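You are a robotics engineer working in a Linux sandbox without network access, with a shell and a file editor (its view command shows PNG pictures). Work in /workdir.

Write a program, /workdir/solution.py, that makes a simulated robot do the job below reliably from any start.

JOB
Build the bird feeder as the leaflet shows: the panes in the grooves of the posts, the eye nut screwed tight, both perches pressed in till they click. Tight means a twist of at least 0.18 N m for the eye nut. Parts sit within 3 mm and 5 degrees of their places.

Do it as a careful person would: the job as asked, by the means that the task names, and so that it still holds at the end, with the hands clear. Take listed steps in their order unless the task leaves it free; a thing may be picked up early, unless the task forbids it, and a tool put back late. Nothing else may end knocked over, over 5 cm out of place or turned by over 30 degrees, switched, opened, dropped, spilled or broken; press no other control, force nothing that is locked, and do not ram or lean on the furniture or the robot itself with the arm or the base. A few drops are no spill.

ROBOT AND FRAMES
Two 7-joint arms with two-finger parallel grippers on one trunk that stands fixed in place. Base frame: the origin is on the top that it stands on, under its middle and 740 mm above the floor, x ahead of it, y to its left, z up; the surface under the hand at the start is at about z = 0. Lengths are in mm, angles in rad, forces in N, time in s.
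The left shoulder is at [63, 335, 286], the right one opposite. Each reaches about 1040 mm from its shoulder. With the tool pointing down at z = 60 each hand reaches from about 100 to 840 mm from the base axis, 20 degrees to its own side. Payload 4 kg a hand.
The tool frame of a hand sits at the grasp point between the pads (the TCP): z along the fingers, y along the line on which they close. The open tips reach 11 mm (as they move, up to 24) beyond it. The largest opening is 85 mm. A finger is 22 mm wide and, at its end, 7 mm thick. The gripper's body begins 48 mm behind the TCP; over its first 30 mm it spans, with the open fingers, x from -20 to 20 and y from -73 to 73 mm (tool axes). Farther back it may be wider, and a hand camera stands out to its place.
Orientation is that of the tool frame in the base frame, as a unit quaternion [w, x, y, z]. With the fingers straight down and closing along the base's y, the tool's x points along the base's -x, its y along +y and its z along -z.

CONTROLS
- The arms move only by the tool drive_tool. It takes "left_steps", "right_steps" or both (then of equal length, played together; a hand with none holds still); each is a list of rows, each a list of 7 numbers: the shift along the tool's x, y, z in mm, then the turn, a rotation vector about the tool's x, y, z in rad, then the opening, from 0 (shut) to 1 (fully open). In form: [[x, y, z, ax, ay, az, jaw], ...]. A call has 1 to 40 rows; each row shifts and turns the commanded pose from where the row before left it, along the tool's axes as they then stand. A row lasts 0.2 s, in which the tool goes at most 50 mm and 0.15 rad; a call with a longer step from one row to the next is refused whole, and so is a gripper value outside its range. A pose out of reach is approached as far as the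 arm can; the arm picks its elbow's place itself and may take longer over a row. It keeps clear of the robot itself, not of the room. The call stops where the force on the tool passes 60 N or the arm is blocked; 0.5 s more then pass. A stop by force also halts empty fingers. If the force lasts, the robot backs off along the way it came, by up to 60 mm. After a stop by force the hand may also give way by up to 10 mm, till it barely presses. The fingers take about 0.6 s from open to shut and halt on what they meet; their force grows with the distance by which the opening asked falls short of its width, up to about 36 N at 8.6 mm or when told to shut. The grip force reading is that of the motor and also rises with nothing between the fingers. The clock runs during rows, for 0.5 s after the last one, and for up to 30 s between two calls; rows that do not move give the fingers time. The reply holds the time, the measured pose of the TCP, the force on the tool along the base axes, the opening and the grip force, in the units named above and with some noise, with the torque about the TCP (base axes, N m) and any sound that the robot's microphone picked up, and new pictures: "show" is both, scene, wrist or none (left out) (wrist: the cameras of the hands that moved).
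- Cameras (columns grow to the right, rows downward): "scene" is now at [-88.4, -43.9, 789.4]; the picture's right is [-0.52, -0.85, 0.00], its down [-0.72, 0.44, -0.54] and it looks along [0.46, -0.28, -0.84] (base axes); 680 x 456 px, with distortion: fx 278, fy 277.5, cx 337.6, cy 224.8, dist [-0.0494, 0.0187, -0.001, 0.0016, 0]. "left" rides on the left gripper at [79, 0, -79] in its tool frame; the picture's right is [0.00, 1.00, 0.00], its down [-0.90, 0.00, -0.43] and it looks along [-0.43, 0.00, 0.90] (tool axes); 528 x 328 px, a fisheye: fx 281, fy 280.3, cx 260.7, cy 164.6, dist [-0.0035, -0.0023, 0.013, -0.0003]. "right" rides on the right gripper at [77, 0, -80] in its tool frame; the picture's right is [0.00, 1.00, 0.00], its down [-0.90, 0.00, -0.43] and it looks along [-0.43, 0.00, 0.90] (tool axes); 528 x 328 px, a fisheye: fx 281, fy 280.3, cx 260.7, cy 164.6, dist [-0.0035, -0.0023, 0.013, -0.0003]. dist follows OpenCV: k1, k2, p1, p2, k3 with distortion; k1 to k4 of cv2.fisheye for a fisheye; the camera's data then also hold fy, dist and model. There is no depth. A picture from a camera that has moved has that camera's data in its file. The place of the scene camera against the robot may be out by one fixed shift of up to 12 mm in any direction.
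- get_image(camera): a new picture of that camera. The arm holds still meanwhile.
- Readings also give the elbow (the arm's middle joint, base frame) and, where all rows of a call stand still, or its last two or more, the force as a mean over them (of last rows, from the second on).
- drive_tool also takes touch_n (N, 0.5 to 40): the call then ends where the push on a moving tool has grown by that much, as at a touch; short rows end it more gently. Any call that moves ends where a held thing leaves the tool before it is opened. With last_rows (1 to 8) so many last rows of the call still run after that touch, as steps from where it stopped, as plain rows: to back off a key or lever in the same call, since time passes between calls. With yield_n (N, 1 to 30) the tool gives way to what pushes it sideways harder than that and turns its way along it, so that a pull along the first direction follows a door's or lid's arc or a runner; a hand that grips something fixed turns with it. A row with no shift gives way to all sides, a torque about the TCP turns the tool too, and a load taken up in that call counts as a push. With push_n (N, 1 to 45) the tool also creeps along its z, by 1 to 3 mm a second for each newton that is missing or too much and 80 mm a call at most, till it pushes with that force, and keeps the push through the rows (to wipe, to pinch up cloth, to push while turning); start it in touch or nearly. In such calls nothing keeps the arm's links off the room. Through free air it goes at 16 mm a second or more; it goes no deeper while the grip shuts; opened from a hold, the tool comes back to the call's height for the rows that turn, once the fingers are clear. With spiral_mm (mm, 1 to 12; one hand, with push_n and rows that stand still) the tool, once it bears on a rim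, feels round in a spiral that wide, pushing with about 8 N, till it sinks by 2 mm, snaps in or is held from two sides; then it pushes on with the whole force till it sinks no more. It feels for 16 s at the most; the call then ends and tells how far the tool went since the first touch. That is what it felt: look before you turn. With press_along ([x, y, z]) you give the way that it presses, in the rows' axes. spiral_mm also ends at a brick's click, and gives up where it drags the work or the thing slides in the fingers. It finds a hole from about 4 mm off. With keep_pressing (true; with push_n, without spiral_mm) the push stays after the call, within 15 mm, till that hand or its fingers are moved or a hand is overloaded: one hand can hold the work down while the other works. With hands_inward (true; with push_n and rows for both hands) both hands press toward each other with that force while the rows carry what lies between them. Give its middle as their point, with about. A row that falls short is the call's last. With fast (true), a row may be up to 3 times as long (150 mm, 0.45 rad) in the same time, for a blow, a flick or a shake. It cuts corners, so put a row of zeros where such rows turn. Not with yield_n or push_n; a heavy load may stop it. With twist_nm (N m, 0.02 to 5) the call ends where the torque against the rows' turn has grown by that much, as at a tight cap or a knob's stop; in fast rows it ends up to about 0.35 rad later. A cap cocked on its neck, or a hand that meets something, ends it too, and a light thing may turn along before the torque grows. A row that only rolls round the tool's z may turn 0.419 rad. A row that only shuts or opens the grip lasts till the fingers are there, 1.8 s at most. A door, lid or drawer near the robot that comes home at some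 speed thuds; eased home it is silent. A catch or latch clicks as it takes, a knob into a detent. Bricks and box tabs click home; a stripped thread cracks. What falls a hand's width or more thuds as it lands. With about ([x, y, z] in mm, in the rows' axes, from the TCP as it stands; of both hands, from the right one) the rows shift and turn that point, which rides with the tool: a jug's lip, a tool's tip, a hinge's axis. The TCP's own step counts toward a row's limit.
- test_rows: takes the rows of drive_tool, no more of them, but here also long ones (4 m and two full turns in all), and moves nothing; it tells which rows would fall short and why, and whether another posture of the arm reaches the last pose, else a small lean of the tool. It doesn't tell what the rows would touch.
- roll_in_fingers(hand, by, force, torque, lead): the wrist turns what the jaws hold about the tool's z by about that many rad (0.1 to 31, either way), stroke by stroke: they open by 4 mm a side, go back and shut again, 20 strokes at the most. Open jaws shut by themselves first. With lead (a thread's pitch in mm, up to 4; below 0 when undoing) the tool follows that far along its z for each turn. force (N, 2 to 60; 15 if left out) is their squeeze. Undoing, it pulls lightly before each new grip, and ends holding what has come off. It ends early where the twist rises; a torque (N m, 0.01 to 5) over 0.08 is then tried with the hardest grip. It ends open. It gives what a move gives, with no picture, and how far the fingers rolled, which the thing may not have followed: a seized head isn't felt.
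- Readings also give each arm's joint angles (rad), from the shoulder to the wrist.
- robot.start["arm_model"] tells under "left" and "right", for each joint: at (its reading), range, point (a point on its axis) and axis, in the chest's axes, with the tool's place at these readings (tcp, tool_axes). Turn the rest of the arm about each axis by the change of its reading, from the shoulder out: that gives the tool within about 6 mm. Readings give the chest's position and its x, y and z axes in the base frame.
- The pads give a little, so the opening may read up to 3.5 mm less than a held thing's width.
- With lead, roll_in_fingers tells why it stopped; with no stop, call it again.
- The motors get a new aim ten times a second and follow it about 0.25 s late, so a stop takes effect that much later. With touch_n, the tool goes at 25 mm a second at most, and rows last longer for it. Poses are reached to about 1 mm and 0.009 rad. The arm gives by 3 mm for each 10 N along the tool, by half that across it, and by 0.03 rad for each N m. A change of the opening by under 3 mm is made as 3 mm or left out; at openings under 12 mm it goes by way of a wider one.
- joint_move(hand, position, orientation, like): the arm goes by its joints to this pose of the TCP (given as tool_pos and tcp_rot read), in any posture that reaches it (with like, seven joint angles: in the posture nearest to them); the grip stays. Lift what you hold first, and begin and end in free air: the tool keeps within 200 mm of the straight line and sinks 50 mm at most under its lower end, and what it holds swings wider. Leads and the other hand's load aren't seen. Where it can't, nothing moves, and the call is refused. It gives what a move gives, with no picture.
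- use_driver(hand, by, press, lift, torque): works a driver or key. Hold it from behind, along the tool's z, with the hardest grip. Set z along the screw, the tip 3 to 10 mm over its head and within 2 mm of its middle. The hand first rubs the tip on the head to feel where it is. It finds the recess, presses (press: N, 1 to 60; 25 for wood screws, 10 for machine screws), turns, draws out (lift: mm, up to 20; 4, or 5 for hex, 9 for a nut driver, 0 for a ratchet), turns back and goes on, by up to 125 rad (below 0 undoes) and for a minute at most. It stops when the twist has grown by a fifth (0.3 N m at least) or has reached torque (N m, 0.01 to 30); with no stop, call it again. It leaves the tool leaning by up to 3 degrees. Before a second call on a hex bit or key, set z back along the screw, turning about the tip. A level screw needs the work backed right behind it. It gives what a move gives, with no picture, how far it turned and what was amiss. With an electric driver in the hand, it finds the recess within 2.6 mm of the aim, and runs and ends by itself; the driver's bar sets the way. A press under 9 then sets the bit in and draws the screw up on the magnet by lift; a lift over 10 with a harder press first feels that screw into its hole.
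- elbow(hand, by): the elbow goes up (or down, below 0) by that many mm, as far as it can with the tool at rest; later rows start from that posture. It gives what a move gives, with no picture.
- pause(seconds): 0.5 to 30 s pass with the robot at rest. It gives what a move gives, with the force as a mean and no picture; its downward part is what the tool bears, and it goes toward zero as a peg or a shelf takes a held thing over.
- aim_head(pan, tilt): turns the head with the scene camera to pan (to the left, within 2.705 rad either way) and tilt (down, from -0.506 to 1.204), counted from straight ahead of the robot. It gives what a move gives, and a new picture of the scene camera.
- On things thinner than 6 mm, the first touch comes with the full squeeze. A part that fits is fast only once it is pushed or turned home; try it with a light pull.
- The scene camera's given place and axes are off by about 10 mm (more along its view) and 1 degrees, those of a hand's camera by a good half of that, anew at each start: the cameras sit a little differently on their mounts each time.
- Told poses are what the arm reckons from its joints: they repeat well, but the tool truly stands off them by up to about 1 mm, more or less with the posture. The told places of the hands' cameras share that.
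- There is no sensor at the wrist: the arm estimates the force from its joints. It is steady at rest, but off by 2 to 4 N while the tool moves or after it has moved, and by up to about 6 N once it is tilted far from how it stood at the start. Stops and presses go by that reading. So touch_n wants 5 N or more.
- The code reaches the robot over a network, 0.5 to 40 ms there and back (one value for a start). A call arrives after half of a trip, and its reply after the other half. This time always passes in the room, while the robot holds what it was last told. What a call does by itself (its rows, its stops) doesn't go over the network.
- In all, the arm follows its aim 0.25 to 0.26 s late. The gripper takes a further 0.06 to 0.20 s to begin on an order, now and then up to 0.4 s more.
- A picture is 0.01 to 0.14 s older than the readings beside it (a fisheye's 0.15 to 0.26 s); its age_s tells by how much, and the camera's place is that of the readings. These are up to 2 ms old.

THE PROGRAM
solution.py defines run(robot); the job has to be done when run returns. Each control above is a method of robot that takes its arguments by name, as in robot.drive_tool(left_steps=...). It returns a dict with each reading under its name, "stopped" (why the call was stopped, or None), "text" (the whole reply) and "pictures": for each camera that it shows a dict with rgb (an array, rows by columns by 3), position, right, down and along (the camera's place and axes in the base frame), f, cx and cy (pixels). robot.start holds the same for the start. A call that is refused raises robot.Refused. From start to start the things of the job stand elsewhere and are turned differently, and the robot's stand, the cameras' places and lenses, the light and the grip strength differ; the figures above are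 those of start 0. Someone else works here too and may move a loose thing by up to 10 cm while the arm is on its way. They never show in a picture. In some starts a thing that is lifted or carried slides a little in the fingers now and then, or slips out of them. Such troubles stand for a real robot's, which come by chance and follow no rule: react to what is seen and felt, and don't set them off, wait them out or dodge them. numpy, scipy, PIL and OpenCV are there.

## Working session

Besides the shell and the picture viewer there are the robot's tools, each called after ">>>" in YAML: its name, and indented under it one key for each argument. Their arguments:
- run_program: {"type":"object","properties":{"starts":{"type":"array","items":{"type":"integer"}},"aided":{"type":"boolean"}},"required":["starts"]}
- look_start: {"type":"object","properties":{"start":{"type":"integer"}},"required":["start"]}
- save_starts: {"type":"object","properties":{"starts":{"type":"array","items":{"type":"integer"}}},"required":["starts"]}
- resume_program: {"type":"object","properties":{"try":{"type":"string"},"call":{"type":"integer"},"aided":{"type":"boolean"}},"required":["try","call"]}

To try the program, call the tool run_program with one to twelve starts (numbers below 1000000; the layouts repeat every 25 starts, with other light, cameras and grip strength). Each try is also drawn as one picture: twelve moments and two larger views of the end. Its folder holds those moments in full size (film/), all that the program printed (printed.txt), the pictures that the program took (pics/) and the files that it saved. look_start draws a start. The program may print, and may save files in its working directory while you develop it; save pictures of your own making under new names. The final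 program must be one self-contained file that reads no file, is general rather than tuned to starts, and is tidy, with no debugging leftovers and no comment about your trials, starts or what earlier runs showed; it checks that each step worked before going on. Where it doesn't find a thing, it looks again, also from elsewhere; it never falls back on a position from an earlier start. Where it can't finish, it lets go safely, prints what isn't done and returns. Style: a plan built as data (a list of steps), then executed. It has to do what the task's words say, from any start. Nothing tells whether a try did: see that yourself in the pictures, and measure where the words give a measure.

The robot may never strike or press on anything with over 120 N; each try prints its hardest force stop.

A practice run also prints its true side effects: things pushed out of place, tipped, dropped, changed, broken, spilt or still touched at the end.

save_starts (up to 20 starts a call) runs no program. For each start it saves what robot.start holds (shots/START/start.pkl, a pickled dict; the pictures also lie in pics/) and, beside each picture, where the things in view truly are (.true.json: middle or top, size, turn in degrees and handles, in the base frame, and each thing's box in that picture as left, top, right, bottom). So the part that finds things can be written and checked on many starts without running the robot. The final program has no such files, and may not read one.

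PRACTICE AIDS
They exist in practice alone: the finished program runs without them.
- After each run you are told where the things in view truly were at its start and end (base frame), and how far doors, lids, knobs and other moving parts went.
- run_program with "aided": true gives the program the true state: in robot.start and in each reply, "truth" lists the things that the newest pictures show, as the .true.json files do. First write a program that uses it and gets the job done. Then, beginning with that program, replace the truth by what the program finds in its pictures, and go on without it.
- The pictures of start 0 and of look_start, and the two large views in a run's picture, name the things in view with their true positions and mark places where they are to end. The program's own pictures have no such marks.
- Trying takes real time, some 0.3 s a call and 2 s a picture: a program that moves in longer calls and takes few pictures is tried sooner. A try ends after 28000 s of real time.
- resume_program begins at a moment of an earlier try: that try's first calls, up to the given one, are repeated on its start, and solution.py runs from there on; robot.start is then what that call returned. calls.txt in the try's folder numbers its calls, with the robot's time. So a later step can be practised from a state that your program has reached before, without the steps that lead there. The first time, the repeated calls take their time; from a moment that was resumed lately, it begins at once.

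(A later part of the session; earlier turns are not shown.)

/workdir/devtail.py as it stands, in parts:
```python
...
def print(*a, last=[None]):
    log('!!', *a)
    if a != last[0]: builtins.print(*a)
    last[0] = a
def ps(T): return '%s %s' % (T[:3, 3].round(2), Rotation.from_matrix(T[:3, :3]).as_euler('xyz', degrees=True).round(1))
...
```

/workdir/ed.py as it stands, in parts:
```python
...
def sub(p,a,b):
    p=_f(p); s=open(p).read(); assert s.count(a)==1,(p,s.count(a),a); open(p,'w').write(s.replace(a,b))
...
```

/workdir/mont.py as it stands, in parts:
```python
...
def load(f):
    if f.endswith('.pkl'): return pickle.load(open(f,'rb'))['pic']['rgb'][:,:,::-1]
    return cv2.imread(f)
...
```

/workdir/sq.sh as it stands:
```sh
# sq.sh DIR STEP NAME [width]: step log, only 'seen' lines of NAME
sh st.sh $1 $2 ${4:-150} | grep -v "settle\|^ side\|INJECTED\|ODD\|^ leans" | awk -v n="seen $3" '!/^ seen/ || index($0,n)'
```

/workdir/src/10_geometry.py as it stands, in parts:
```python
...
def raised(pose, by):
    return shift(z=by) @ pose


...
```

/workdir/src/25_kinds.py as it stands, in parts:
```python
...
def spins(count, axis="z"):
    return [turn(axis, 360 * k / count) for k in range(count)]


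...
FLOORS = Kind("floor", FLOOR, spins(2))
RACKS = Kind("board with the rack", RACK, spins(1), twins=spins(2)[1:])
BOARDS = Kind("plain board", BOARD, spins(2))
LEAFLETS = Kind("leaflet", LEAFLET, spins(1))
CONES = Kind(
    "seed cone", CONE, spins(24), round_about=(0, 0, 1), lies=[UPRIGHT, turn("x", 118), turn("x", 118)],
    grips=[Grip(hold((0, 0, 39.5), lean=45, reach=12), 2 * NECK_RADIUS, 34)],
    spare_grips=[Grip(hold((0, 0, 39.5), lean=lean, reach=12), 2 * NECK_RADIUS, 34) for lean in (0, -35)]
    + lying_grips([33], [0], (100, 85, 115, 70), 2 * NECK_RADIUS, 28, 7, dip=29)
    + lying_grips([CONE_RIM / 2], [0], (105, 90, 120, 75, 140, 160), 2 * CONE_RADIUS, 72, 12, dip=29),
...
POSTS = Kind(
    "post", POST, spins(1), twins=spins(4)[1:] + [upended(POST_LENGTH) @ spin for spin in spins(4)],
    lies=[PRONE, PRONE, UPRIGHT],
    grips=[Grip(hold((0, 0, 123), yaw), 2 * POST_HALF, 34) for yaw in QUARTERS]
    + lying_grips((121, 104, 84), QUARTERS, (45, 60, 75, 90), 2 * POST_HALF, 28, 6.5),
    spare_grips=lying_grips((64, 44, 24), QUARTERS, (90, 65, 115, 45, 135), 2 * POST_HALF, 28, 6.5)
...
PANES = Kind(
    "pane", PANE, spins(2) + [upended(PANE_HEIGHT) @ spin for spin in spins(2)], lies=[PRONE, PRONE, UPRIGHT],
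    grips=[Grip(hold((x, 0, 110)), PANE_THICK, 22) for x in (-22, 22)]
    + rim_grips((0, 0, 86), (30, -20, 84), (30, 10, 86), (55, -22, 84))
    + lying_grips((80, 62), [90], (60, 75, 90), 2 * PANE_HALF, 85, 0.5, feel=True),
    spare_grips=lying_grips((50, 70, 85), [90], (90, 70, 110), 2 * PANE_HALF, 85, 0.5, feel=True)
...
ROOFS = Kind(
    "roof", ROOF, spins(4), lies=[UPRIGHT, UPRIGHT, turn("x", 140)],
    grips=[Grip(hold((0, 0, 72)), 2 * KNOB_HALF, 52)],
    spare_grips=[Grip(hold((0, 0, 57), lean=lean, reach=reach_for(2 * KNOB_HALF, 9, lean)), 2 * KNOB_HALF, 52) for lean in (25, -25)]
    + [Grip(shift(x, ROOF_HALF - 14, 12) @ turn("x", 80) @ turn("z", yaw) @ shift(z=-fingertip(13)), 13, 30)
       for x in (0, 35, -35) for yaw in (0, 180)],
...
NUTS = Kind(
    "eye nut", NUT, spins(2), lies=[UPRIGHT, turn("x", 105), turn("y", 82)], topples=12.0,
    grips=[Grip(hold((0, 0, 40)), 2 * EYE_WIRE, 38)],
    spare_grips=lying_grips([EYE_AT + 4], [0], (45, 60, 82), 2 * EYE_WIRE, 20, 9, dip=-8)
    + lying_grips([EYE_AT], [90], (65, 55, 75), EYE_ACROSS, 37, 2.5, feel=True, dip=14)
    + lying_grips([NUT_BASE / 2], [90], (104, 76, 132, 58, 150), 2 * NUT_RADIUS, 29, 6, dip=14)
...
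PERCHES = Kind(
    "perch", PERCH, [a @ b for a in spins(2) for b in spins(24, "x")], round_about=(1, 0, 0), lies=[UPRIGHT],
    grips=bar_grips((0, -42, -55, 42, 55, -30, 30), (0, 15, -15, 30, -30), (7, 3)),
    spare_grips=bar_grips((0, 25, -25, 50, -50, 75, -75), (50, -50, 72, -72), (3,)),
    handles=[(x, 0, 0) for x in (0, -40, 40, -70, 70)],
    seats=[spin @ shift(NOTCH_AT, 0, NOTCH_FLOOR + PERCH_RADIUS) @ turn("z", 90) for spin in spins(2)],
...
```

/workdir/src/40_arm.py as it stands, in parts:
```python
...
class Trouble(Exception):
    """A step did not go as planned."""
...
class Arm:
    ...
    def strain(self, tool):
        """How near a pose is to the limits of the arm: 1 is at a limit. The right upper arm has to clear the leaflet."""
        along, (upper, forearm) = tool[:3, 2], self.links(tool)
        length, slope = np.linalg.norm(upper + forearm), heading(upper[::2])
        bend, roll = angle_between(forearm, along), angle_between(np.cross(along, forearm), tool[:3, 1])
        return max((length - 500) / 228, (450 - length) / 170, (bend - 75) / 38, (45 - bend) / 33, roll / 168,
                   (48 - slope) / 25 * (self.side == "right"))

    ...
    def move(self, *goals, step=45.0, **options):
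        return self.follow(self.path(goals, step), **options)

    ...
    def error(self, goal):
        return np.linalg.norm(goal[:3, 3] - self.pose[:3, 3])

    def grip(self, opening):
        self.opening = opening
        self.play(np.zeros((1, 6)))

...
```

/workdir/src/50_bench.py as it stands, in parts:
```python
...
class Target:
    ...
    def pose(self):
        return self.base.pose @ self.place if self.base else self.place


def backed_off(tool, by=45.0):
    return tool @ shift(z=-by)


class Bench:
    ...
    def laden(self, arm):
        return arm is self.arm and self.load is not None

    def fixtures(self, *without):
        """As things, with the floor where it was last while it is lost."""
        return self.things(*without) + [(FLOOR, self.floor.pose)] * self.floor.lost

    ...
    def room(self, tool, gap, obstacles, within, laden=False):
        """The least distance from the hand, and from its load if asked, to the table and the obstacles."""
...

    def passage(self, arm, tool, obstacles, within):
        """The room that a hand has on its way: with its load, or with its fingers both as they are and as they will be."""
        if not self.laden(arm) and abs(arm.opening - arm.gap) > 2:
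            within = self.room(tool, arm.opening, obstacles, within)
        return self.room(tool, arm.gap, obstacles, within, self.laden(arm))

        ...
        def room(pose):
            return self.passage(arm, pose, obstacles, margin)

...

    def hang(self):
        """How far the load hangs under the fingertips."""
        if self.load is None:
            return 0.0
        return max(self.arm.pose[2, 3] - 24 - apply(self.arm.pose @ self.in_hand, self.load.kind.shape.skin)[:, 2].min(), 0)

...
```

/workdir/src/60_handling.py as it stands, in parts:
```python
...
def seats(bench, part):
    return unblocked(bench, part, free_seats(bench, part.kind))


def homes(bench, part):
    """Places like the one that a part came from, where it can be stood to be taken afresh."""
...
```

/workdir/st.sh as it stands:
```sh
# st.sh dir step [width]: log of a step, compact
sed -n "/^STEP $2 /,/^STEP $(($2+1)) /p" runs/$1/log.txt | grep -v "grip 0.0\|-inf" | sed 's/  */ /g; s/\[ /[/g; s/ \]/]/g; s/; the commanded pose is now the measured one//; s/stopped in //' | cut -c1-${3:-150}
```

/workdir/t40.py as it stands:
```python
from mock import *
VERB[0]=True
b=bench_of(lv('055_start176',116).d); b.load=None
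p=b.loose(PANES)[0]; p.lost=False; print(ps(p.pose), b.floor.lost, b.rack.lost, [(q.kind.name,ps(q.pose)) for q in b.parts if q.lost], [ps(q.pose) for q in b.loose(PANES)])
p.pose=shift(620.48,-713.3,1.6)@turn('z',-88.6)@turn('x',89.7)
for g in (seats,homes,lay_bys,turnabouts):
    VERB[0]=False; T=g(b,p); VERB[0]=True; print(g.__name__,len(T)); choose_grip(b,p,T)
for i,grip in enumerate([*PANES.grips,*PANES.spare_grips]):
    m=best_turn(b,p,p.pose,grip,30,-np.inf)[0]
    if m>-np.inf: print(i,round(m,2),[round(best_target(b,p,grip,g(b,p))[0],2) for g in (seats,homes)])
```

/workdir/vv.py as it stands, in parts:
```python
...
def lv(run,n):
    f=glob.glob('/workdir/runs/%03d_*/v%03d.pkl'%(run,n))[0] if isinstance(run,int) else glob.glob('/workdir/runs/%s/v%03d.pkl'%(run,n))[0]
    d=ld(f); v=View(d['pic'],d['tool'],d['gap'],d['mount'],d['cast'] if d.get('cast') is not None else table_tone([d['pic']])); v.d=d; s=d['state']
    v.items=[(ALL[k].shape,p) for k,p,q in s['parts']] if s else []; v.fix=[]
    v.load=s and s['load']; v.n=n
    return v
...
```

```bash
cd /workdir; cat >> t40.py <<'E'
print('floor',ps(b.floor.pose),'rack',ps(b.rack.pose))
G=[*PANES.grips,*PANES.spare_grips]
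names={id(k.shape):k.name for k in (FLOORS,RACKS,BOARDS,LEAFLETS,CONES,POSTS,PANES,ROOFS,NUTS,PERCHES)}
for i in (12,14,16,18):
  for tg in seats(b,p)+homes(b,p):
    for sp in spins(2):
        tool=raised(tg.pose,60*(tg.base is b.floor))@sp@G[i].pose
        st=[round(b.arm.strain(x),2) for x in (tool,backed_off(tool),raised(tool,50),raised(tool,150))]
        r=[(names.get(id(s),'furn'),round(b.room(tool,85,[(s,q)],10),1)) for s,q in b.fixtures(p)]
        print(i,tg.pose[:3,3].round(),tool[:3,2].round(1),st,[x for x in r if x[1]<5])
E
OMP_NUM_THREADS=1 python t40.py | tail -41
```

```text
floor [ 604.93 -268.1     0.22] rpy [0.12 0.06 3.25] rack [ 529.61 -515.25    0.4 ] rpy [0.05 0.02 0.09]
12 [ 651. -266.   30.] [-0.9 -0.  -0.5] [np.float64(2.03), np.float64(2.07), np.float64(2.12), np.float64(2.29)] []
12 [ 651. -266.   30.] [ 0.9  0.1 -0.5] [np.float64(0.8), np.float64(1.01), np.float64(0.75), np.float64(0.87)] [('floor', np.float64(2.1))]
12 [ 430. -577.    8.] [-0.9 -0.  -0.5] [np.float64(1.43), np.float64(2.0), np.float64(1.33), np.float64(1.58)] []
12 [ 430. -577.    8.] [ 0.9  0.  -0.5] [np.float64(1.08), np.float64(1.15), np.float64(1.1), np.float64(0.99)] [('leaflet', np.float64(-3.5))]
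12 [ 430. -453.    8.] [-0.9 -0.  -0.5] [np.float64(1.21), np.float64(1.41), np.float64(1.18), np.float64(1.45)] []
12 [ 430. -453.    8.] [ 0.9  0.  -0.5] [np.float64(1.72), np.float64(1.85), np.float64(1.76), np.float64(1.57)] [('leaflet', np.float64(-54.3))]
12 [ 530. -577.    8.] [-0.9 -0.  -0.5] [np.float64(2.06), np.float64(1.99), np.float64(1.91), np.float64(2.02)] []
12 [ 530. -577.    8.] [ 0.9  0.  -0.5] [np.float64(0.8), np.float64(0.95), np.float64(0.82), np.float64(0.72)] []
12 [ 530. -453.    8.] [-0.9 -0.  -0.5] [np.float64(2.06), np.float64(1.99), np.float64(1.95), np.float64(2.13)] []
12 [ 530. -453.    8.] [ 0.9  0.  -0.5] [np.float64(1.31), np.float64(1.51), np.float64(1.33), np.float64(1.2)] [('leaflet', np.float64(-15.0))]
14 [ 651. -266.   30.] [ 1.   0.1 -0.3] [np.float64(1.07), np.float64(1.23), np.float64(1.07), np.float64(1.05)] []
14 [ 651. -266.   30.] [-1.  -0.1 -0.3] [np.float64(2.3), np.float64(2.32), np.float64(2.38), np.float64(2.54)] []
14 [ 430. -577.    8.] [ 1.   0.  -0.3] [np.float64(0.99), np.float64(1.05), np.float64(1.09), np.float64(1.14)] [('leaflet', np.float64(-3.1))]
14 [ 430. -577.    8.] [-1.  -0.  -0.3] [np.float64(2.33), np.float64(2.27), np.float64(1.92), np.float64(1.97)] []
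14 [ 430. -453.    8.] [ 1.   0.  -0.3] [np.float64(1.78), np.float64(2.24), np.float64(1.74), np.float64(1.83)] [('leaflet', np.float64(-75.1))]
14 [ 430. -453.    8.] [-1.  -0.  -0.3] [np.float64(1.75), np.float64(2.27), np.float64(1.62), np.float64(1.8)] []
14 [ 530. -577.    8.] [ 1.   0.  -0.3] [np.float64(0.99), np.float64(0.96), np.float64(1.02), np.float64(1.03)] [('leaflet', np.float64(-2.6))]
14 [ 530. -577.    8.] [-1.  -0.  -0.3] [np.float64(2.28), np.float64(2.23), np.float64(2.13), np.float64(2.19)] []
14 [ 530. -453.    8.] [ 1.   0.  -0.3] [np.float64(1.27), np.float64(1.47), np.float64(1.4), np.float64(1.46)] [('leaflet', np.float64(-66.1))]
14 [ 530. -453.    8.] [-1.  -0.  -0.3] [np.float64(2.28), np.float64(2.23), np.float64(2.18), np.float64(2.35)] []
16 [ 651. -266.   30.] [-1.  -0.1 -0.3] [np.float64(2.3), np.float64(2.32), np.float64(2.38), np.float64(2.54)] []
16 [ 651. -266.   30.] [ 1.   0.1 -0.3] [np.float64(0.97), np.float64(1.23), np.float64(0.99), np.float64(0.87)] []
16 [ 430. -577.    8.] [-1.  -0.  -0.3] [np.float64(2.33), np.float64(2.27), np.float64(1.92), np.float64(1.97)] []
16 [ 430. -577.    8.] [ 1.   0.  -0.3] [np.float64(0.99), np.float64(1.05), np.float64(1.09), np.float64(1.14)] [('leaflet', np.float64(-3.6))]
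16 [ 430. -453.    8.] [-1.  -0.  -0.3] [np.float64(1.75), np.float64(2.27), np.float64(1.62), np.float64(1.8)] []
16 [ 430. -453.    8.] [ 1.   0.  -0.3] [np.float64(1.78), np.float64(2.24), np.float64(1.74), np.float64(1.83)] [('leaflet', np.float64(-75.1))]
16 [ 530. -577.    8.] [-1.  -0.  -0.3] [np.float64(2.28), np.float64(2.23), np.float64(2.13), np.float64(2.19)] [('board with the rack', np.float64(-3.2))]
16 [ 530. -577.    8.] [ 1.   0.  -0.3] [np.float64(0.78), np.float64(0.92), np.float64(0.87), np.float64(0.91)] [('leaflet', np.float64(-2.6))]
16 [ 530. -453.    8.] [-1.  -0.  -0.3] [np.float64(2.28), np.float64(2.23), np.float64(2.18), np.float64(2.35)] [('board with the rack', np.float64(-3.2))]
16 [ 530. -453.    8.] [ 1.   0.  -0.3] [np.float64(1.27), np.float64(1.47), np.float64(1.4), np.float64(1.46)] [('leaflet', np.float64(-66.0))]
18 [ 651. -266.   30.] [ 1.   0.1 -0. ] [np.float64(1.06), np.float64(1.21), np.float64(1.06), np.float64(1.07)] [('pane', np.float64(1.4))]
18 [ 651. -266.   30.] [-1.  -0.1  0. ] [np.float64(2.57), np.float64(2.58), np.float64(2.64), np.float64(2.69)] []
18 [ 430. -577.    8.] [ 1.  0. -0.] [np.float64(0.89), np.float64(0.88), np.float64(0.93), np.float64(1.13)] [('leaflet', np.float64(-3.5))]
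18 [ 430. -577.    8.] [-1. -0.  0.] [np.float64(2.56), np.float64(2.52), np.float64(2.4), np.float64(2.23)] [('board with the rack', np.float64(2.2))]
18 [ 430. -453.    8.] [ 1.  0. -0.] [np.float64(2.82), np.float64(5.21), np.float64(2.23), np.float64(1.82)] [('leaflet', np.float64(-78.3))]
18 [ 430. -453.    8.] [-1. -0.  0.] [np.float64(2.3), np.float64(2.52), np.float64(2.02), np.float64(2.09)] [('board with the rack', np.float64(2.2))]
18 [ 530. -577.    8.] [ 1.  0. -0.] [np.float64(0.98), np.float64(0.92), np.float64(0.97), np.float64(1.04)] [('board with the rack', np.float64(2.2)), ('leaflet', np.float64(-2.8))]
18 [ 530. -577.    8.] [-1. -0.  0.] [np.float64(2.48), np.float64(2.45), np.float64(2.34), np.float64(2.3)] [('board with the rack', np.float64(0.2))]
18 [ 530. -453.    8.] [ 1.  0. -0.] [np.float64(1.78), np.float64(2.09), np.float64(1.38), np.float64(1.48)] [('board with the rack', np.float64(2.2)), ('leaflet', np.float64(-76.9))]
18 [ 530. -453.    8.] [-1. -0.  0.] [np.float64(2.48), np.float64(2.45), np.float64(2.4), np.float64(2.51)] [('board with the rack', np.float64(0.2))]
```

```bash
cd /workdir; sed -n "/^STEP 13 /,\$p" runs/055_start176/log.txt | sed 's/  */ /g; s/\[ /[/g; s/ \]/]/g' | grep -n "" | sed -n '/217, 218, 219/,$p' | head -50 | cut -c1-190; ls runs/055_start176 | grep -v pkl
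```

```text
113: seen pane v[217, 218, 219] 0.66 moved [19.83 30.04 31.28] [-2.4 1.4 -53.3] -> [558.29 -265.61 44.55] [0.1 1.1 93.6]
114: drag [-19.97 -1.09 -0.01] [560.33 -261.17 169.9] [155. 0. -30.]
115:!! slide pane 4 into its grooves: the right hand did not get where it was sent
116:!! GAVE UP at 13 slide pane 4 into its grooves
117:STEP 14 set the roof on after call 680 t 1738.3 cpu 545
118:!! set the roof on: no grip fits the roof
119: settle False [1.82 -2.13 14.63]
120: [682 t1742] stopped in row 2 (right hand): the held thing left the tool; the commanded pose is now the measured one
121:!! set the roof on: the part slipped out of the fingers
122: seen plain board v[221, 222, 223] 0.76 moved [-0.23 0.21 -0.21] [-0.1 -0. -0.2] -> [537.09 47.46 0.18] [-0. -0. -3.1]
123: seen roof v[221, 222, 223] 0.75 moved [-1.06 0.51 0.12] [0.2 0.2 -0.4] -> [478.65 90.95 7.96] [0. 0. -3.2]
124:!! set the roof on: no grip fits the roof
125: seen plain board v[224, 225, 226] 0.79 moved [-0.05 -0.08 -0.02] [-0. -0. 0.] -> [537.03 47.38 0.16] [-0.1 -0. -3.]
126: seen roof v[224, 225, 226] 0.76 moved [0.15 -0.01 -0.25] [-0. -0. -0.] -> [478.8 90.93 7.71] [0. -0. -3.2]
127:!! set the roof on: no grip fits the roof
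128: seen plain board v[227, 228, 229] 0.80 moved [0.13 0.26 -0.28] [0. 0. -0.] -> [537.17 47.64 -0.12] [-0.1 0. -3.]
129: seen roof v[227, 228, 229] 0.75 moved [-0.06 0.16 -0.33] [0. 0. 0.1] -> [478.75 91.09 7.38] [0. -0. -3.1]
130:!! set the roof on: no grip fits the roof
131: seen plain board v[230, 231, 232] 0.81 moved [-0.08 -0.16 0.37] [0. -0. -0.] -> [537.08 47.48 0.26] [-0. -0. -3.1]
132: seen roof v[230, 231, 232] 0.77 moved [0.12 -0.15 0.59] [-0. 0. -0.] -> [478.86 90.94 7.96] [-0. 0. -3.2]
133:!! set the roof on: no grip fits the roof
134: seen plain board v[233, 234, 235] 0.81 moved [-0.11 0.08 0.07] [0. -0. 0.] -> [536.98 47.57 0.33] [-0. -0. -3.]
135: seen roof v[233, 234, 235] 0.77 moved [-0.11 0.17 0.18] [0. -0.1 -0.] -> [478.76 91.11 8.14] [0. -0.1 -3.2]
136:!! set the roof on: no grip fits the roof
137: seen plain board v[236, 237, 238] 0.82 moved [0.04 0.12 -0.17] [-0. -0. -0.] -> [537.02 47.69 0.16] [-0. -0. -3.]
138: seen roof v[236, 237, 238] 0.76 moved [0.03 -0. -0.28] [-0. 0. 0.] -> [478.79 91.11 7.86] [0. -0. -3.2]
139:!! set the roof on: no grip fits the roof
140: seen plain board v[239, 240, 241] 0.80 moved [0.07 -0.07 -0.09] [0. 0. 0.] -> [537.08 47.61 0.07] [-0. -0. -3.]
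141: seen roof v[239, 240, 241] 0.76 moved [-0.05 -0.06 -0.03] [-0. -0. 0.] -> [478.73 91.06 7.83] [-0. -0. -3.1]
142:!! set the roof on: no grip fits the roof
143: seen plain board v[242, 243, 244] 0.79 moved [0.21 -0.13 -0.11] [-0. 0. 0.] -> [537.28 47.47 -0.04] [-0. -0. -3.]
144: seen roof v[242, 243, 244] 0.77 moved [0.16 -0.02 -0.4] [0. -0.1 0.] -> [478.89 91.03 7.43] [0. -0.1 -3.1]
145:!! set the roof on: no grip fits the roof
146: seen plain board v[245, 246, 247] 0.80 moved [0.04 0.12 -0.02] [0. 0. -0.] -> [537.33 47.59 -0.06] [-0. -0. -3.]
147: seen roof v[245, 246, 247] 0.75 moved [-0.02 -0.01 0.19] [-0.1 0. 0.] -> [478.87 91.01 7.62] [-0. -0.1 -3.1]
148:!! set the roof on: no grip fits the roof
149: seen plain board v[248, 249, 250] 0.79 moved [-0.04 0.06 0.06] [0. -0. -0.] -> [537.29 47.65 -0.] [-0. -0. -3.]
150: seen roof v[248, 249, 250] 0.76 moved [-0.05 0.04 0.12] [0.1 0.1 0.] -> [478.82 91.05 7.74] [0. -0. -3.1]
151:!! set the roof on: no grip fits the roof
152:!! GAVE UP at 14 set the roof on
calls.txt
film
film.png
log.txt
pics
printed.txt
solution.py
```

```bash
cd /workdir; sed -n '672,684p' runs/055_start176/calls.txt | cut -c1-330; tail -12 runs/055_start176/printed.txt | cut -c1-400
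```

```text
672 1704.8 s drive_tool
673 1708.9 s drive_tool
674 1709.6 s drive_tool
675 1713.8 s drive_tool
676 1714.5 s drive_tool
677 1729.8 s drive_tool
678 1735.9 s drive_tool
679 1737.6 s drive_tool
680 1738.3 s drive_tool
681 1741.0 s drive_tool
682 1742.0 s drive_tool
683 1742.9 s drive_tool
684 1743.9 s drive_tool
GAVE UP at 13 slide pane 4 into its grooves
GAVE UP at 14 set the roof on
```

View /workdir/runs/055_start176/film.png

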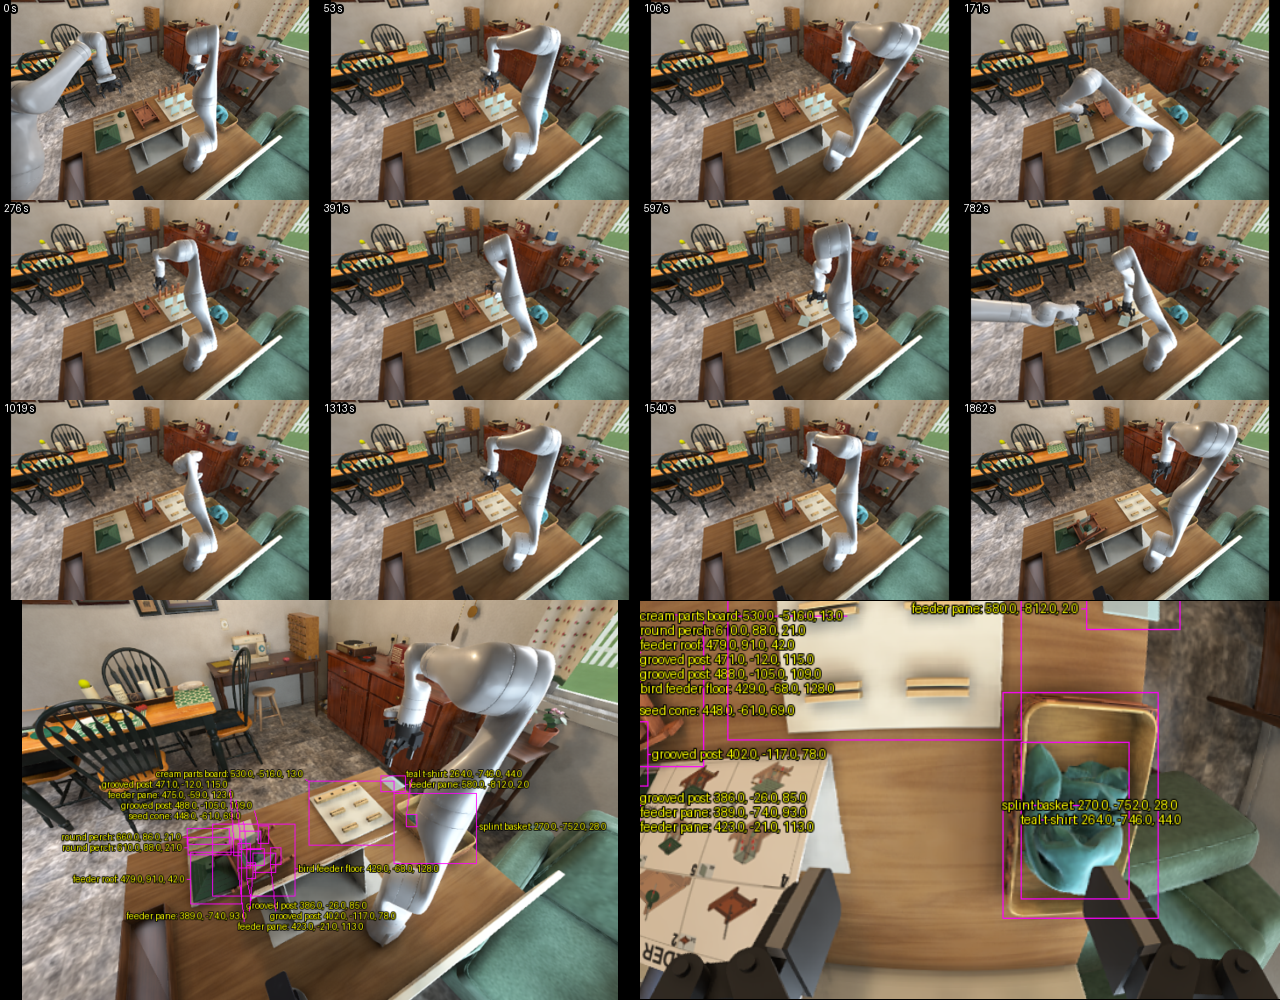

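```bash
cd /workdir; cat > t41.py <<'E'
from mock import *
for n in (219,220):
    v=lv('055_start176',n); print(n,ps(v.tool),v.gap,[(t['name'],t['centre']) for t in v.d['truth'] if 'floor' in t['name']])
E
OMP_NUM_THREADS=1 python t41.py; python vv.py 055_start176 1 219 220 no >/dev/null; cat vv.py | head -40
```

```text
219 [ 595.3 -275.9  219.8] rpy [-179.92   -3.69  126.  ] 85.2 [('bird feeder floor', [605.0, -268.0, 101.0])]
220 [ 565.6 -259.8  287.5] rpy [155.07  -0.22 -29.99] 6.0 [('bird feeder floor', [545.0, -299.0, 187.0])]
from dev import *
ALL = [FLOORS, CONES, POSTS, PANES, ROOFS, NUTS, PERCHES, RACKS, BOARDS]
def lv(run,n):
    f=glob.glob('/workdir/runs/%03d_*/v%03d.pkl'%(run,n))[0] if isinstance(run,int) else glob.glob('/workdir/runs/%s/v%03d.pkl'%(run,n))[0]
    d=ld(f); v=View(d['pic'],d['tool'],d['gap'],d['mount'],d['cast'] if d.get('cast') is not None else table_tone([d['pic']])); v.d=d; s=d['state']
    v.items=[(ALL[k].shape,p) for k,p,q in s['parts']] if s else []; v.fix=[]
    v.load=s and s['load']; v.n=n
    return v
def raw(v,sc=1,label=True):
    im=cv2.resize(v.rgb[:,:,::-1].clip(0,255).astype(np.uint8),None,fx=sc,fy=sc,interpolation=cv2.INTER_CUBIC)
    if label: cv2.putText(im,str(v.n),(4,14),0,0.5,(0,255,255),1)
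    return im
if __name__=='__main__':
    run=sys.argv[1]; run=int(run) if run.isdigit() else run; sc=float(sys.argv[2]); ims=[]
    for a in sys.argv[3:]:
        v=lv(run,int(a.rstrip('o')))
        ims.append(show(v,v.items+v.fix,sc,crop=False) if a.endswith('o') else raw(v,sc))
    sheet(ims)Traceback (most recent call last):
  File "/workdir/vv.py", line 16, in <module>
    v=lv(run,int(a.rstrip('o')))
             ~~~^^^^^^^^^^^^^^^
ValueError: invalid literal for int() with base 10: 'n'
```

View /workdir/v/a.png

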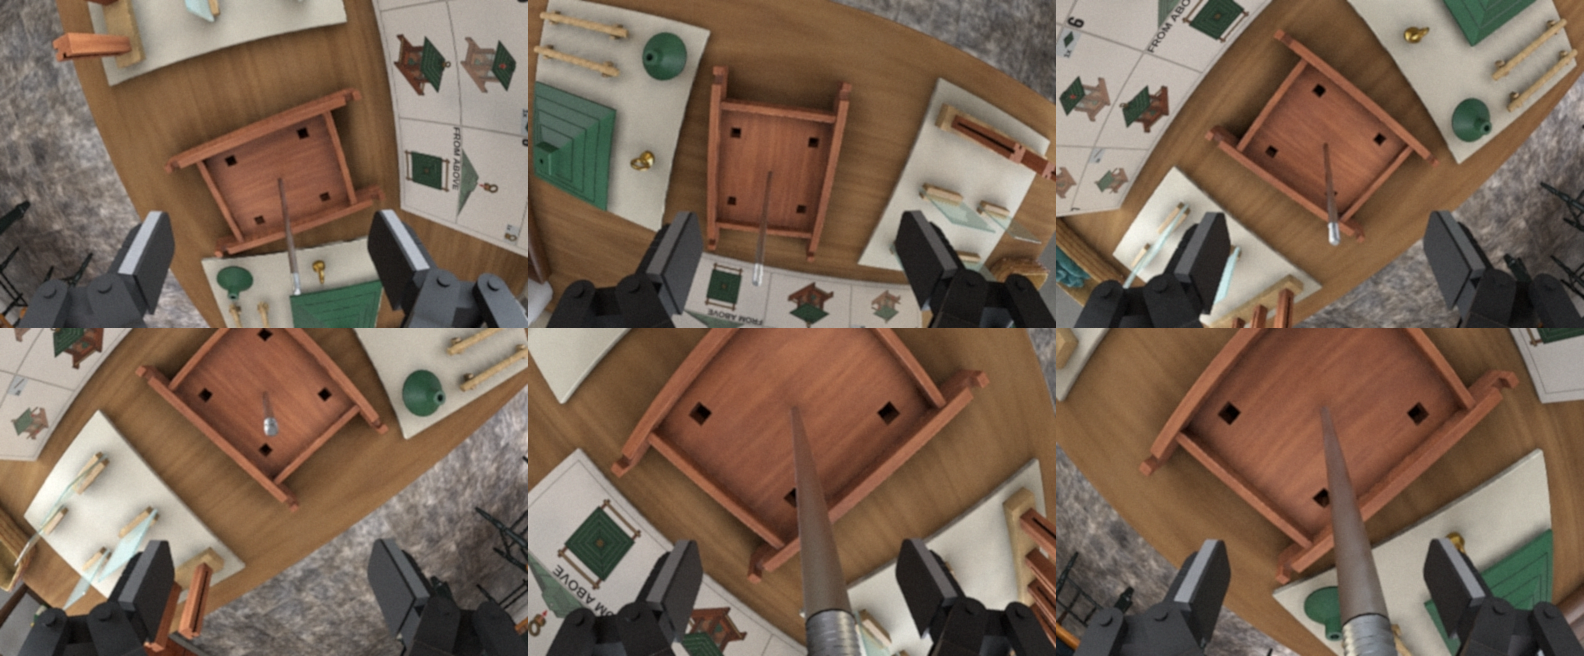

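```bash
cd /workdir; sh sq.sh 055_start181 12 pane 170 | head -30; sh sq.sh 055_start181 13 pane 170 | head -60
```

```text
STEP 12 slide pane 3 into its grooves after call 444 t 1010.8 cpu 155
 grip 3.0 right 3.56 0 [414.77 -547.57 118.31] [180. 0. -92.1] [474.38 -246.45 140.2] [179.9 -0. -82.9] 0
 gripped 2.9 [0.05 0.42 -0.1]
 [452 t1050] heard: thud
INJECT pane 18 27 [460.19 -289.83 155.2] [0. 0.3 94.9]
 leaflet [345.26 -260. -0.] [-0. -0. 0.4] 1.0
 seen pane v[135, 136, 137] 1.00 moved [3.61 3.36 -1.3] [2.4 -2.3 -0.] -> [617.14 -297.56 28.41] [90. 42.8 -88.2]
 seen pane v[135, 136, 137] 0.22 moved [17.23 -64.7 -124.71] [-0.6 0.4 -87.7] -> [523.15 -267.66 30.38] [-0.9 -0.1 7.2]
 seen pane v[135, 136, 137] 1.00 moved [134.43 75.87 -124.08] [65.4 -72.8 -29.7] -> [418.25 -251.56 19.98] [83.1 28. -156.2]
 seen pane v[138, 139, 140] 1.00 moved [-0.14 0.25 -0.11] [0.1 0.2 0.3] -> [372.75 -163.04 30.71] [96.8 -28.3 24.1]
 grip 3.0 right -2.99 10 [401.79 -235.62 36.41] [-146.1 31.9 -46.4] [524.6 -280.08 107.28] [180. -60. 97.1] 48
 seen pane v[141] 1.00 moved [0.14 -0.24 0.13] [-0.3 0. -0.2] -> [373.01 -163.03 30.55] [96.5 -28.1 24.1]
 gripped 80.8 [-0.49 -0.65 1.28]
 lifted 0.76 0.79 1.62
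 held pane v[144, 145] 0.78 moved [0.37 -0.42 -0.28] [-0.7 -0.3 1.] -> [522.31 -263.34 158.48] [-0.3 -0.4 -172.2] 17.8 16.6 0.0
 entered False 96.35 [-2.5 -2.3 -1.6] [0. 0.] [-0.27 -0.36 -6.63]
 lowered 47.85 [-3.9 -3.3 -2.7]
 seen pane v[146, 147] 0.93 moved [-0.01 -0.21 1.11] [0.1 0. -0.6] -> [522.81 -264.44 31.34] [0. -0. -173.5]
 inspected 0.93 [-0.01 -0.21 1.11 0.06 0. -0.62]
STEP 13 slide pane 4 into its grooves after call 490 t 1160.7 cpu 210
STEP 13 slide pane 4 into its grooves after call 490 t 1160.7 cpu 210
 push 0 -4.9 None [-1.5 -0.1 -0.7]
 shove [-3.22 25.8 0.01] [0. 0. 0.] [504.77 -321.3 39.79] [-180. 30. -82.9]
 shoved [-2.57 26.2 0.31] [-1.7 -3.5 -0.8]
!! slide pane 4 into its grooves: no grip fits the pane
 leaflet [345.43 -260. -0.] [-0. -0. 0.4] 1.0
 leaflet [345.17 -260. -0.] [-0. 0. 0.5] 1.0
 seen pane v[153, 154, 155] 0.15 moved [18.01 125.04 190.23] [82.8 28.8 37.3] -> [422.5 -401.29 8.17] [4.3 -0. 87.8]
 seen pane v[153, 154, 155] 1.00 moved [1.24 -7.44 -0.07] [1.3 -0.2 13.] -> [517.11 -295. 20.46] [-88.9 29.8 -88.6]
 seen pane v[156, 157, 158] 1.00 moved [0.07 -0.49 -0.18] [-1.2 0.1 -0.] -> [617.27 -293.23 21.64] [89.9 29.8 -88.5]
 shove [-1.7 25.94 0.03] [0. 0. 0.] [498.79 -302.45 33.39] [-179.9 45.1 -86.2]
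 shoved [-1.39 24.85 0.61] [-1.9 -4.8 -0.8]
!! slide pane 4 into its grooves: no grip fits the pane
 leaflet [345.52 -260. -0.] [-0. 0. 0.5] 1.0
 leaflet [344.94 -260. -0.] [-0. 0. 0.5] 1.0
 seen pane v[162, 163, 164] 0.18 moved [46.18 125.54 189.99] [84.3 19.5 26.5] -> [422.25 -400.4 8.12] [4.6 -0.1 88.2]
 seen pane v[162, 163, 164] 1.00 moved [3.21 -9.74 -0.52] [1.8 -0.9 15.9] -> [617.72 -291.16 11.6] [91.3 14. -89.6]
 seen pane v[165, 166, 167] 1.00 moved [0.36 -0.53 -0.01] [-0.9 0.1 1.2] -> [617.74 -291.38 11.] [90.4 12.8 -89.5]
 shove [-0.25 26. 0.05] [0. 0. 0.] [518.41 -270.81 46.01] [180. -10.1 90.6]
 shoved [-0.71 25.51 -0.21] [-0.7 -2.1 0.2]
!! slide pane 4 into its grooves: no grip fits the pane
 leaflet [345.55 -260. -0.] [-0. 0. 0.5] 1.0
 leaflet [344.92 -260. -0.] [-0. 0. 0.5] 1.0
 seen pane v[171, 172, 173] 0.85 moved [-0.11 -0.69 0.43] [0.1 -0.1 0.3] -> [617.31 -291.13 10.35] [90.5 12.4 -89.6]
 drag [17.42 -9.83 -0.01] [571.36 -291.42 35.19] [155. 0. -90.]
 elbow 36.91 5.09 [533. -240.5 249.5] [-179.8 -3.5 124.1] [532.89 -240.59 249.26] [-180. -3.5 124.3]
 bears 7.0 [0.04 0.22 -10.19] [-4.8 0.3 8.7]
 dragged [16.34 -6.88 -9.69] [-3.9 2.8 5.9]
!! slide pane 4 into its grooves: no grip fits the pane
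 leaflet [344.64 -260. -0.] [-0. 0. 0.6] 1.0
 seen pane v[174, 175, 176] 0.39 moved [3.11 1.82 0.95] [0.8 -1. 0.5] -> [616.37 -294.56 11.44] [91.1 12. -90.6]
 seen pane v[174, 175, 176] 1.00 moved [6.96 -7.16 -12.77] [0.4 -2.5 11.7] -> [530.26 -292.48 0.98] [89.4 -0.7 87.8]
 seen pane v[177, 178, 179] 1.00 moved [0.2 -0.43 -0.03] [-0.4 -0.1 0.2] -> [630.2 -296.5 1.53] [90.2 0.5 -92.3]
 drag [10.17 -17.22 -0.02] [580.46 -294.11 28.33] [180. 25. 60.]
 elbow 49.34 5.21 [581.6 -292.3 92.7] [-180. -3.7 -115.9] [581.13 -292.78 92.84] [179.9 -3.5 -116.1]
 [590 t1515] touch [580.4, -293.9, 29.3] f [-1.4, 0.6, -0.9] m [-0.12, -0.05, 0.15] row 15 (right hand)
 bears 6.0 [0.04 0.21 0.67] [-3.8 1.4 7.4]
 dragged [10.04 -13.19 0.57] [-2.7 4.8 6.2]
!! slide pane 4 into its grooves: no grip fits the pane
 leaflet [344.77 -260. -0.] [-0. 0. 0.5] 1.0
 seen pane v[180, 181, 182] 1.00 moved [0.09 0.22 -1.01] [0.2 0. -0.] -> [631.21 -296.63 1.75] [90.3 0.6 -92.3]
 drag [10.17 -17.22 -0.02] [581.46 -294.27 28.41] [180. 25. 60.]
 [606 t1580] touch [582.1, -294.4, 29.1] f [-1.5, -2.1, -0.8] m [0.39, -0.08, 0.11] row 16 (right hand)
 bears 6.0 [0.74 -0.13 0.39] [-4.6 -2.3 7.8]
 dragged [10.54 -14.33 0.69] [-1.9 5. 6.3]
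!! slide pane 4 into its grooves: no grip fits the pane
 leaflet [344.64 -260. -0.] [-0. 0. 0.5] 1.0
 seen pane v[183, 184, 185] 1.00 moved [0.79 0.27 -2.28] [0.2 -0.2 0.1] -> [633.46 -297.51 2.02] [90.5 0.5 -92.5]
 drag [10.17 -17.22 -0.02] [583.72 -295. 28.54] [180. 25. 60.]
 [622 t1646] touch [584.4, -295.0, 29.2] f [-0.3, 0.2, -0.5] m [-0.05, 0.16, 0.21] row 16 (right hand)
 bears 6.1 [0.78 0. 0.36] [-2.6 0. 6.6]
 dragged [10.58 -13.6 0.76] [-3.6 2.2 4.6]
!! slide pane 4 into its grooves: no grip fits the pane
 leaflet [344.74 -260. -0.] [0. 0. 0.5] 1.0
 seen pane v[186, 187, 188] 1.00 moved [0.34 0.06 -1.] [0. 0.1 -0.2] -> [634.45 -297.89 2.09] [90.5 0.7 -92.4]
 drag [10.17 -17.22 -0.02] [584.7 -295.43 28.59] [180. 25. 60.]
 [638 t1711] touch [585.3, -296.1, 29.2] f [-0.6, 0.1, 0.4] m [0.1, 0.06, 0.04] row 15 (right hand)
 bears 5.8 [0.7 -0.57 0.31] [-3. 0. 6.9]
 dragged [10.4 -14.07 0.51] [-3.6 4.9 4.8]
!! slide pane 4 into its grooves: no grip fits the pane
```

```bash
cd /workdir; sh sq.sh 055_start175 17 perch 170 | head -70
```

```text
STEP 17 lay perch 1 in its notches after call 560 t 1214.5 cpu 149
 grip 3.0 left 3.68 0 [604.7 125.14 36.77] [180. -0. -90.8] [400.05 -168.45 42.66] [-150.1 -0. -96.1] 6.0
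 seen perch v[154] 0.96 moved [-1.55 -0.48 0.15] [-0. -0.5 -0.1] -> [605.15 123.58 19.13] [0. -0.5 89.2]
 gripped 9.5 [0.13 0.06 0.23]
INJECT perch 7 47 [557.66 52.73 107.77] [-7.4 0. 87.8]
 seen perch v[155, 156, 157] 0.85 moved [0.14 -0.2 -0.49] [0. 0.5 -0.4] -> [655.01 124.19 20.08] [0.1 0.6 88.9]
 seen perch: none
 seen perch v[155, 156, 157] 0.89 moved [-0.28 9.96 -96.04] [0. 0.5 -0.] -> [560.11 52.33 11.24] [-4.8 0.5 87.7]
 seen perch v[158, 159, 160] 0.89 moved [-0.69 -0.17 2.22] [-0. -0.5 0.2] -> [559.96 51.67 13.47] [-7.4 0.1 88.]
 grip 3.0 left 3.68 0 [655.03 124.38 37.88] [180. -0.6 -91.1] [400.05 -168.45 42.66] [-150.1 -0. -96.1] 6.0
 seen perch v[161] 0.93 moved [-0.12 0.05 -0.06] [-0. 0.1 0.3] -> [654.95 124.07 20.02] [0. 0.7 89.2]
 gripped 9.5 [-0.42 0.18 0.82]
 [595 t1296] heard: thud
INJECT perch 34 49 [408.77 -168.7 251.57] [-29.9 0. 84.1]
 leaflet [346.19 -260. 0.] [0. 0. 0.2] 1.0
 seen perch v[162, 163, 164] 0.61 moved [1.69 -72.61 -301.28] [0. 2.5 -4.5] -> [620.85 -189.13 26.52] [0.2 -0. 79.]
 seen perch v[165, 166, 167] 0.00 moved [1.13 1.73 0.38] [0. -1.4 -0.6] -> [619.42 -187.7 25.98] [-29.9 -1.5 79.2]
 seen perch v[162, 163, 164] 0.94 moved [-21.7 161.97 103.96] [0. -1.2 3.4] -> [428.02 -173.7 35.95] [31.5 0.6 82.5]
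 seen perch v[168, 169, 170] 0.95 moved [-0.23 -0.96 1.78] [0. -0.4 -0.4] -> [427.94 -173.89 37.97] [-29.9 0.1 82.4]
 grip 3.0 left -0.31 33 [411.16 -178.11 54.13] [126.7 28.4 49.9] [396.73 -174.82 47.26] [142.4 35.6 59.7] 0.0
 seen perch: none
 seen perch: none
!! lay perch 1 in its notches: no clear way for the left hand
 grip 3.0 left -0.31 37 [409.16 -192.97 54.15] [126.7 28.4 49.9] [395.13 -189.73 47.28] [142.4 35.6 59.7] 0.0
 seen perch: none
 seen perch: none
!! lay perch 1 in its notches: no clear way for the left hand
 grip 3.0 left -1.09 31 [413.15 -163.24 54.12] [126.7 28.4 49.9] [398.34 -159.9 47.25] [142.4 35.6 59.7] 0.0
 seen perch: none
 seen perch: none
 seen perch v[177] 0.33 moved [0.43 -0. -0.18] [-0. -0. -0.1] -> [428.01 -174.34 37.84] [44.9 -0. -97.7]
!! lay perch 1 in its notches: the perch is not where it was seen
 leaflet [345.94 -260. 0.] [0. 0. 0.2] 1.0
 seen perch v[178, 179, 180] 0.91 moved [-0.22 -1.04 -0.65] [0. -0. 0.2] -> [427.69 -173.64 36.78] [44.9 -0.2 -97.5]
 seen perch v[181, 182, 183] 0.96 moved [0.05 0.68 0.34] [-0. -0.1 -0.] -> [427.92 -173.73 37.49] [20.7 0.2 82.4]
 grip 3.0 left -1.5 37 [409.16 -192.78 53.72] [126.6 28.5 49.9] [395. -189.48 47.14] [142.4 35.5 59.7] 0.0
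 seen perch: none
 seen perch: none
!! lay perch 1 in its notches: no clear way for the left hand
 grip 3.0 left -1.7 35 [415.11 -148.18 53.57] [126.6 28.5 49.9] [399.86 -144.75 47.16] [142.4 35.5 59.7] 0.0
 seen perch: none
 seen perch: none
 seen perch v[188] 0.47 moved [1.07 0.63 -0.46] [-0. 0.3 -0.2] -> [428.55 -174.89 37.61] [44.9 0.1 -97.5]
!! lay perch 1 in its notches: the perch is not where it was seen
 leaflet [346.13 -260. 0.] [0. -0. 0.2] 1.0
 seen perch v[189, 190, 191] 0.97 moved [0.17 -0.32 -0.13] [0. 0.2 -0.1] -> [427.77 -173.87 37.17] [44.9 0. -97.5]
 seen perch v[192, 193, 194] 0.97 moved [0.06 0.52 0.1] [-0. -0.1 -0.1] -> [428.06 -173.97 37.61] [1.4 -0. 82.4]
 grip 3.0 left -2.33 33 [411.27 -178.21 53.76] [126.8 28.3 50.] [396.74 -174.81 47.27] [142.3 35.6 59.7] 0.0
 seen perch: none
 seen perch: none
!! lay perch 1 in its notches: no clear way for the left hand
 grip 3.0 left -2.58 39 [417.24 -133.61 53.77] [126.8 28.3 50.] [401.56 -130.07 47.21] [142.3 35.6 59.7] 0.0
 seen perch: none
 seen perch: none
 seen perch v[199] 0.48 moved [1.12 0.28 -0.31] [-0. 0.1 0.] -> [428.33 -175.14 37.58] [44.9 0.1 -97.5]
!! lay perch 1 in its notches: the perch is not where it was seen
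 leaflet [346.14 -260. 0.] [0. 0. 0.2] 1.0
 seen perch v[200, 201, 202] 0.97 moved [-0.56 -0.35 0.02] [0. -0.6 0.6] -> [427.87 -173.38 37.37] [44.9 -0.9 -97.6]
 seen perch v[203, 204, 205] 0.98 moved [0.47 0.34 0.27] [0. 0.8 -0.6] -> [427.85 -173.84 37.81] [-1.9 -0.1 82.5]
 grip 3.0 left -3.03 31 [413.04 -163.27 53.98] [126.8 28.2 50.1] [398.4 -159.86 47.08] [142.3 35.5 59.7] 0.0
 seen perch: none
 seen perch: none
 seen perch v[208] 0.48 moved [0.46 0.53 -0.45] [-0. 0.1 0.1] -> [428.48 -174.39 37.87] [44.9 0.2 -97.4]
!! lay perch 1 in its notches: the perch is not where it was seen
 leaflet [345.95 -260. 0.] [0. -0. 0.2] 1.0
 seen perch v[209, 210, 211] 0.99 moved [-0.44 -0.71 -0.31] [-0. -0.1 0.2] -> [427.63 -173.36 37.09] [44.9 -0.1 -97.5]
 seen perch v[212, 213, 214] 0.99 moved [0.61 0.51 0.08] [0. 0.2 -0.3] -> [427.86 -174. 37.51] [-2.4 -0.3 82.4]
 grip 3.0 left -3.74 35 [415.02 -148.6 53.79] [126.9 28.1 50.1] [399.69 -144.88 47.22] [142.4 35.5 59.8] 0.0
 seen perch: none
 seen perch: none
```

```bash
cd /workdir; cp -r src old/src_ctx13a; cat ed.py; cat > e1.py <<'E'
from ed import *
sub('src/50_bench.py','''    def passage(self, arm, tool, obstacles, within):
        """The room that a hand has on its way: with its load, or with its fingers both as they are and as they will be."""
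        if not self.laden(arm) and abs(arm.opening - arm.gap) > 2:
            within = self.room(tool, arm.opening, obstacles, within)
        return''','''    def passage(self, arm, tool, obstacles, within):
        """The room that a hand has on its way, with its load."""
        return''')
sub('src/50_bench.py','''    def hang(self):''','''    def set_fingers(self, opening):
        """Brings the empty fingers to an opening; higher up if they might meet something where they are."""
        arm, obstacles, before = self.arm, self.obstacles(self.arm), self.arm.opening
        gaps = np.linspace(arm.gap, opening, 9)
        for tool in (raised(arm.aim, by) for by in range(0, 100, 10)):
            if min(self.room(tool, gap, obstacles, 5.0) for gap in gaps) >= 5 or arm.strain(raised(tool, 10)) > 0.98:
                break
        if arm.error(tool) > 5:
            arm.move(tool, step=25.0, touch_n=8)
        arm.grip(opening)
        if arm.gap > opening + 2:
            arm.grip(before)
            self.floor.lost = True
            raise Trouble("something is between the fingers")

    def hang(self):''')
E
grep -n "opening\|grip(0)" src/5*.py src/6*.py src/7*.py src/8*.py | cut -c1-170
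```

```text
import glob
def _f(p): return p if '/' in p else glob.glob('/workdir/src/'+p.replace('.py','')+'*.py')[0]
def sub(p,a,b):
    p=_f(p); s=open(p).read(); assert s.count(a)==1,(p,s.count(a),a); open(p,'w').write(s.replace(a,b))
def cut(p,a,b,new):
    p=_f(p); s=open(p).read(); i=s.index(a); j=s.index(b,i) if b else len(s); open(p,'w').write(s[:i]+new+s[j:])
src/50_bench.py:111:        if not self.laden(arm) and abs(arm.opening - arm.gap) > 2:
src/50_bench.py:112:            within = self.room(tool, arm.opening, obstacles, within)
src/50_bench.py:194:        if arm.gap < arm.opening - 3:
src/50_bench.py:195:            arm.grip(arm.opening)
src/55_looking.py:24:                    arm.opening = FULL_GAP
src/60_handling.py:14:    way = [(tool, grip.opening), (tool, grip.width), (backed_off(tool, 20), grip.opening), (backed_off(tool), grip.opening)]
src/60_handling.py:181:    arm.grip(bench.grip.opening)
src/60_handling.py:205:    arm.opening = grip.opening
src/60_handling.py:214:        arm.grip(0)
src/60_handling.py:217:        arm.grip(grip.opening)
src/60_handling.py:242:        part.pose, arm.opening = planned, max(grip.opening, min(arm.opening, 40))
src/60_handling.py:280:                arm.grip(0)
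src/60_handling.py:328:                arm.grip(0)
src/70_steps.py:16:    arm.opening = grip.opening
src/70_steps.py:23:        arm.grip(0)
src/70_steps.py:27:        arm.grip(grip.opening)
src/70_steps.py:48:                arm.grip(0)
src/70_steps.py:83:    arm.opening = grip.opening
src/70_steps.py:90:        arm.grip(0)
src/70_steps.py:97:        arm.grip(grip.opening)
src/70_steps.py:111:        arm.grip(NUTS.grips[0].opening)
src/70_steps.py:141:            arm.grip(0)
src/70_steps.py:175:            arm.grip(bench.grip.opening)
src/80_plan.py:36:                bench.load.lost, bench.load, bench.arm.opening = True, None, bench.grip.opening
```

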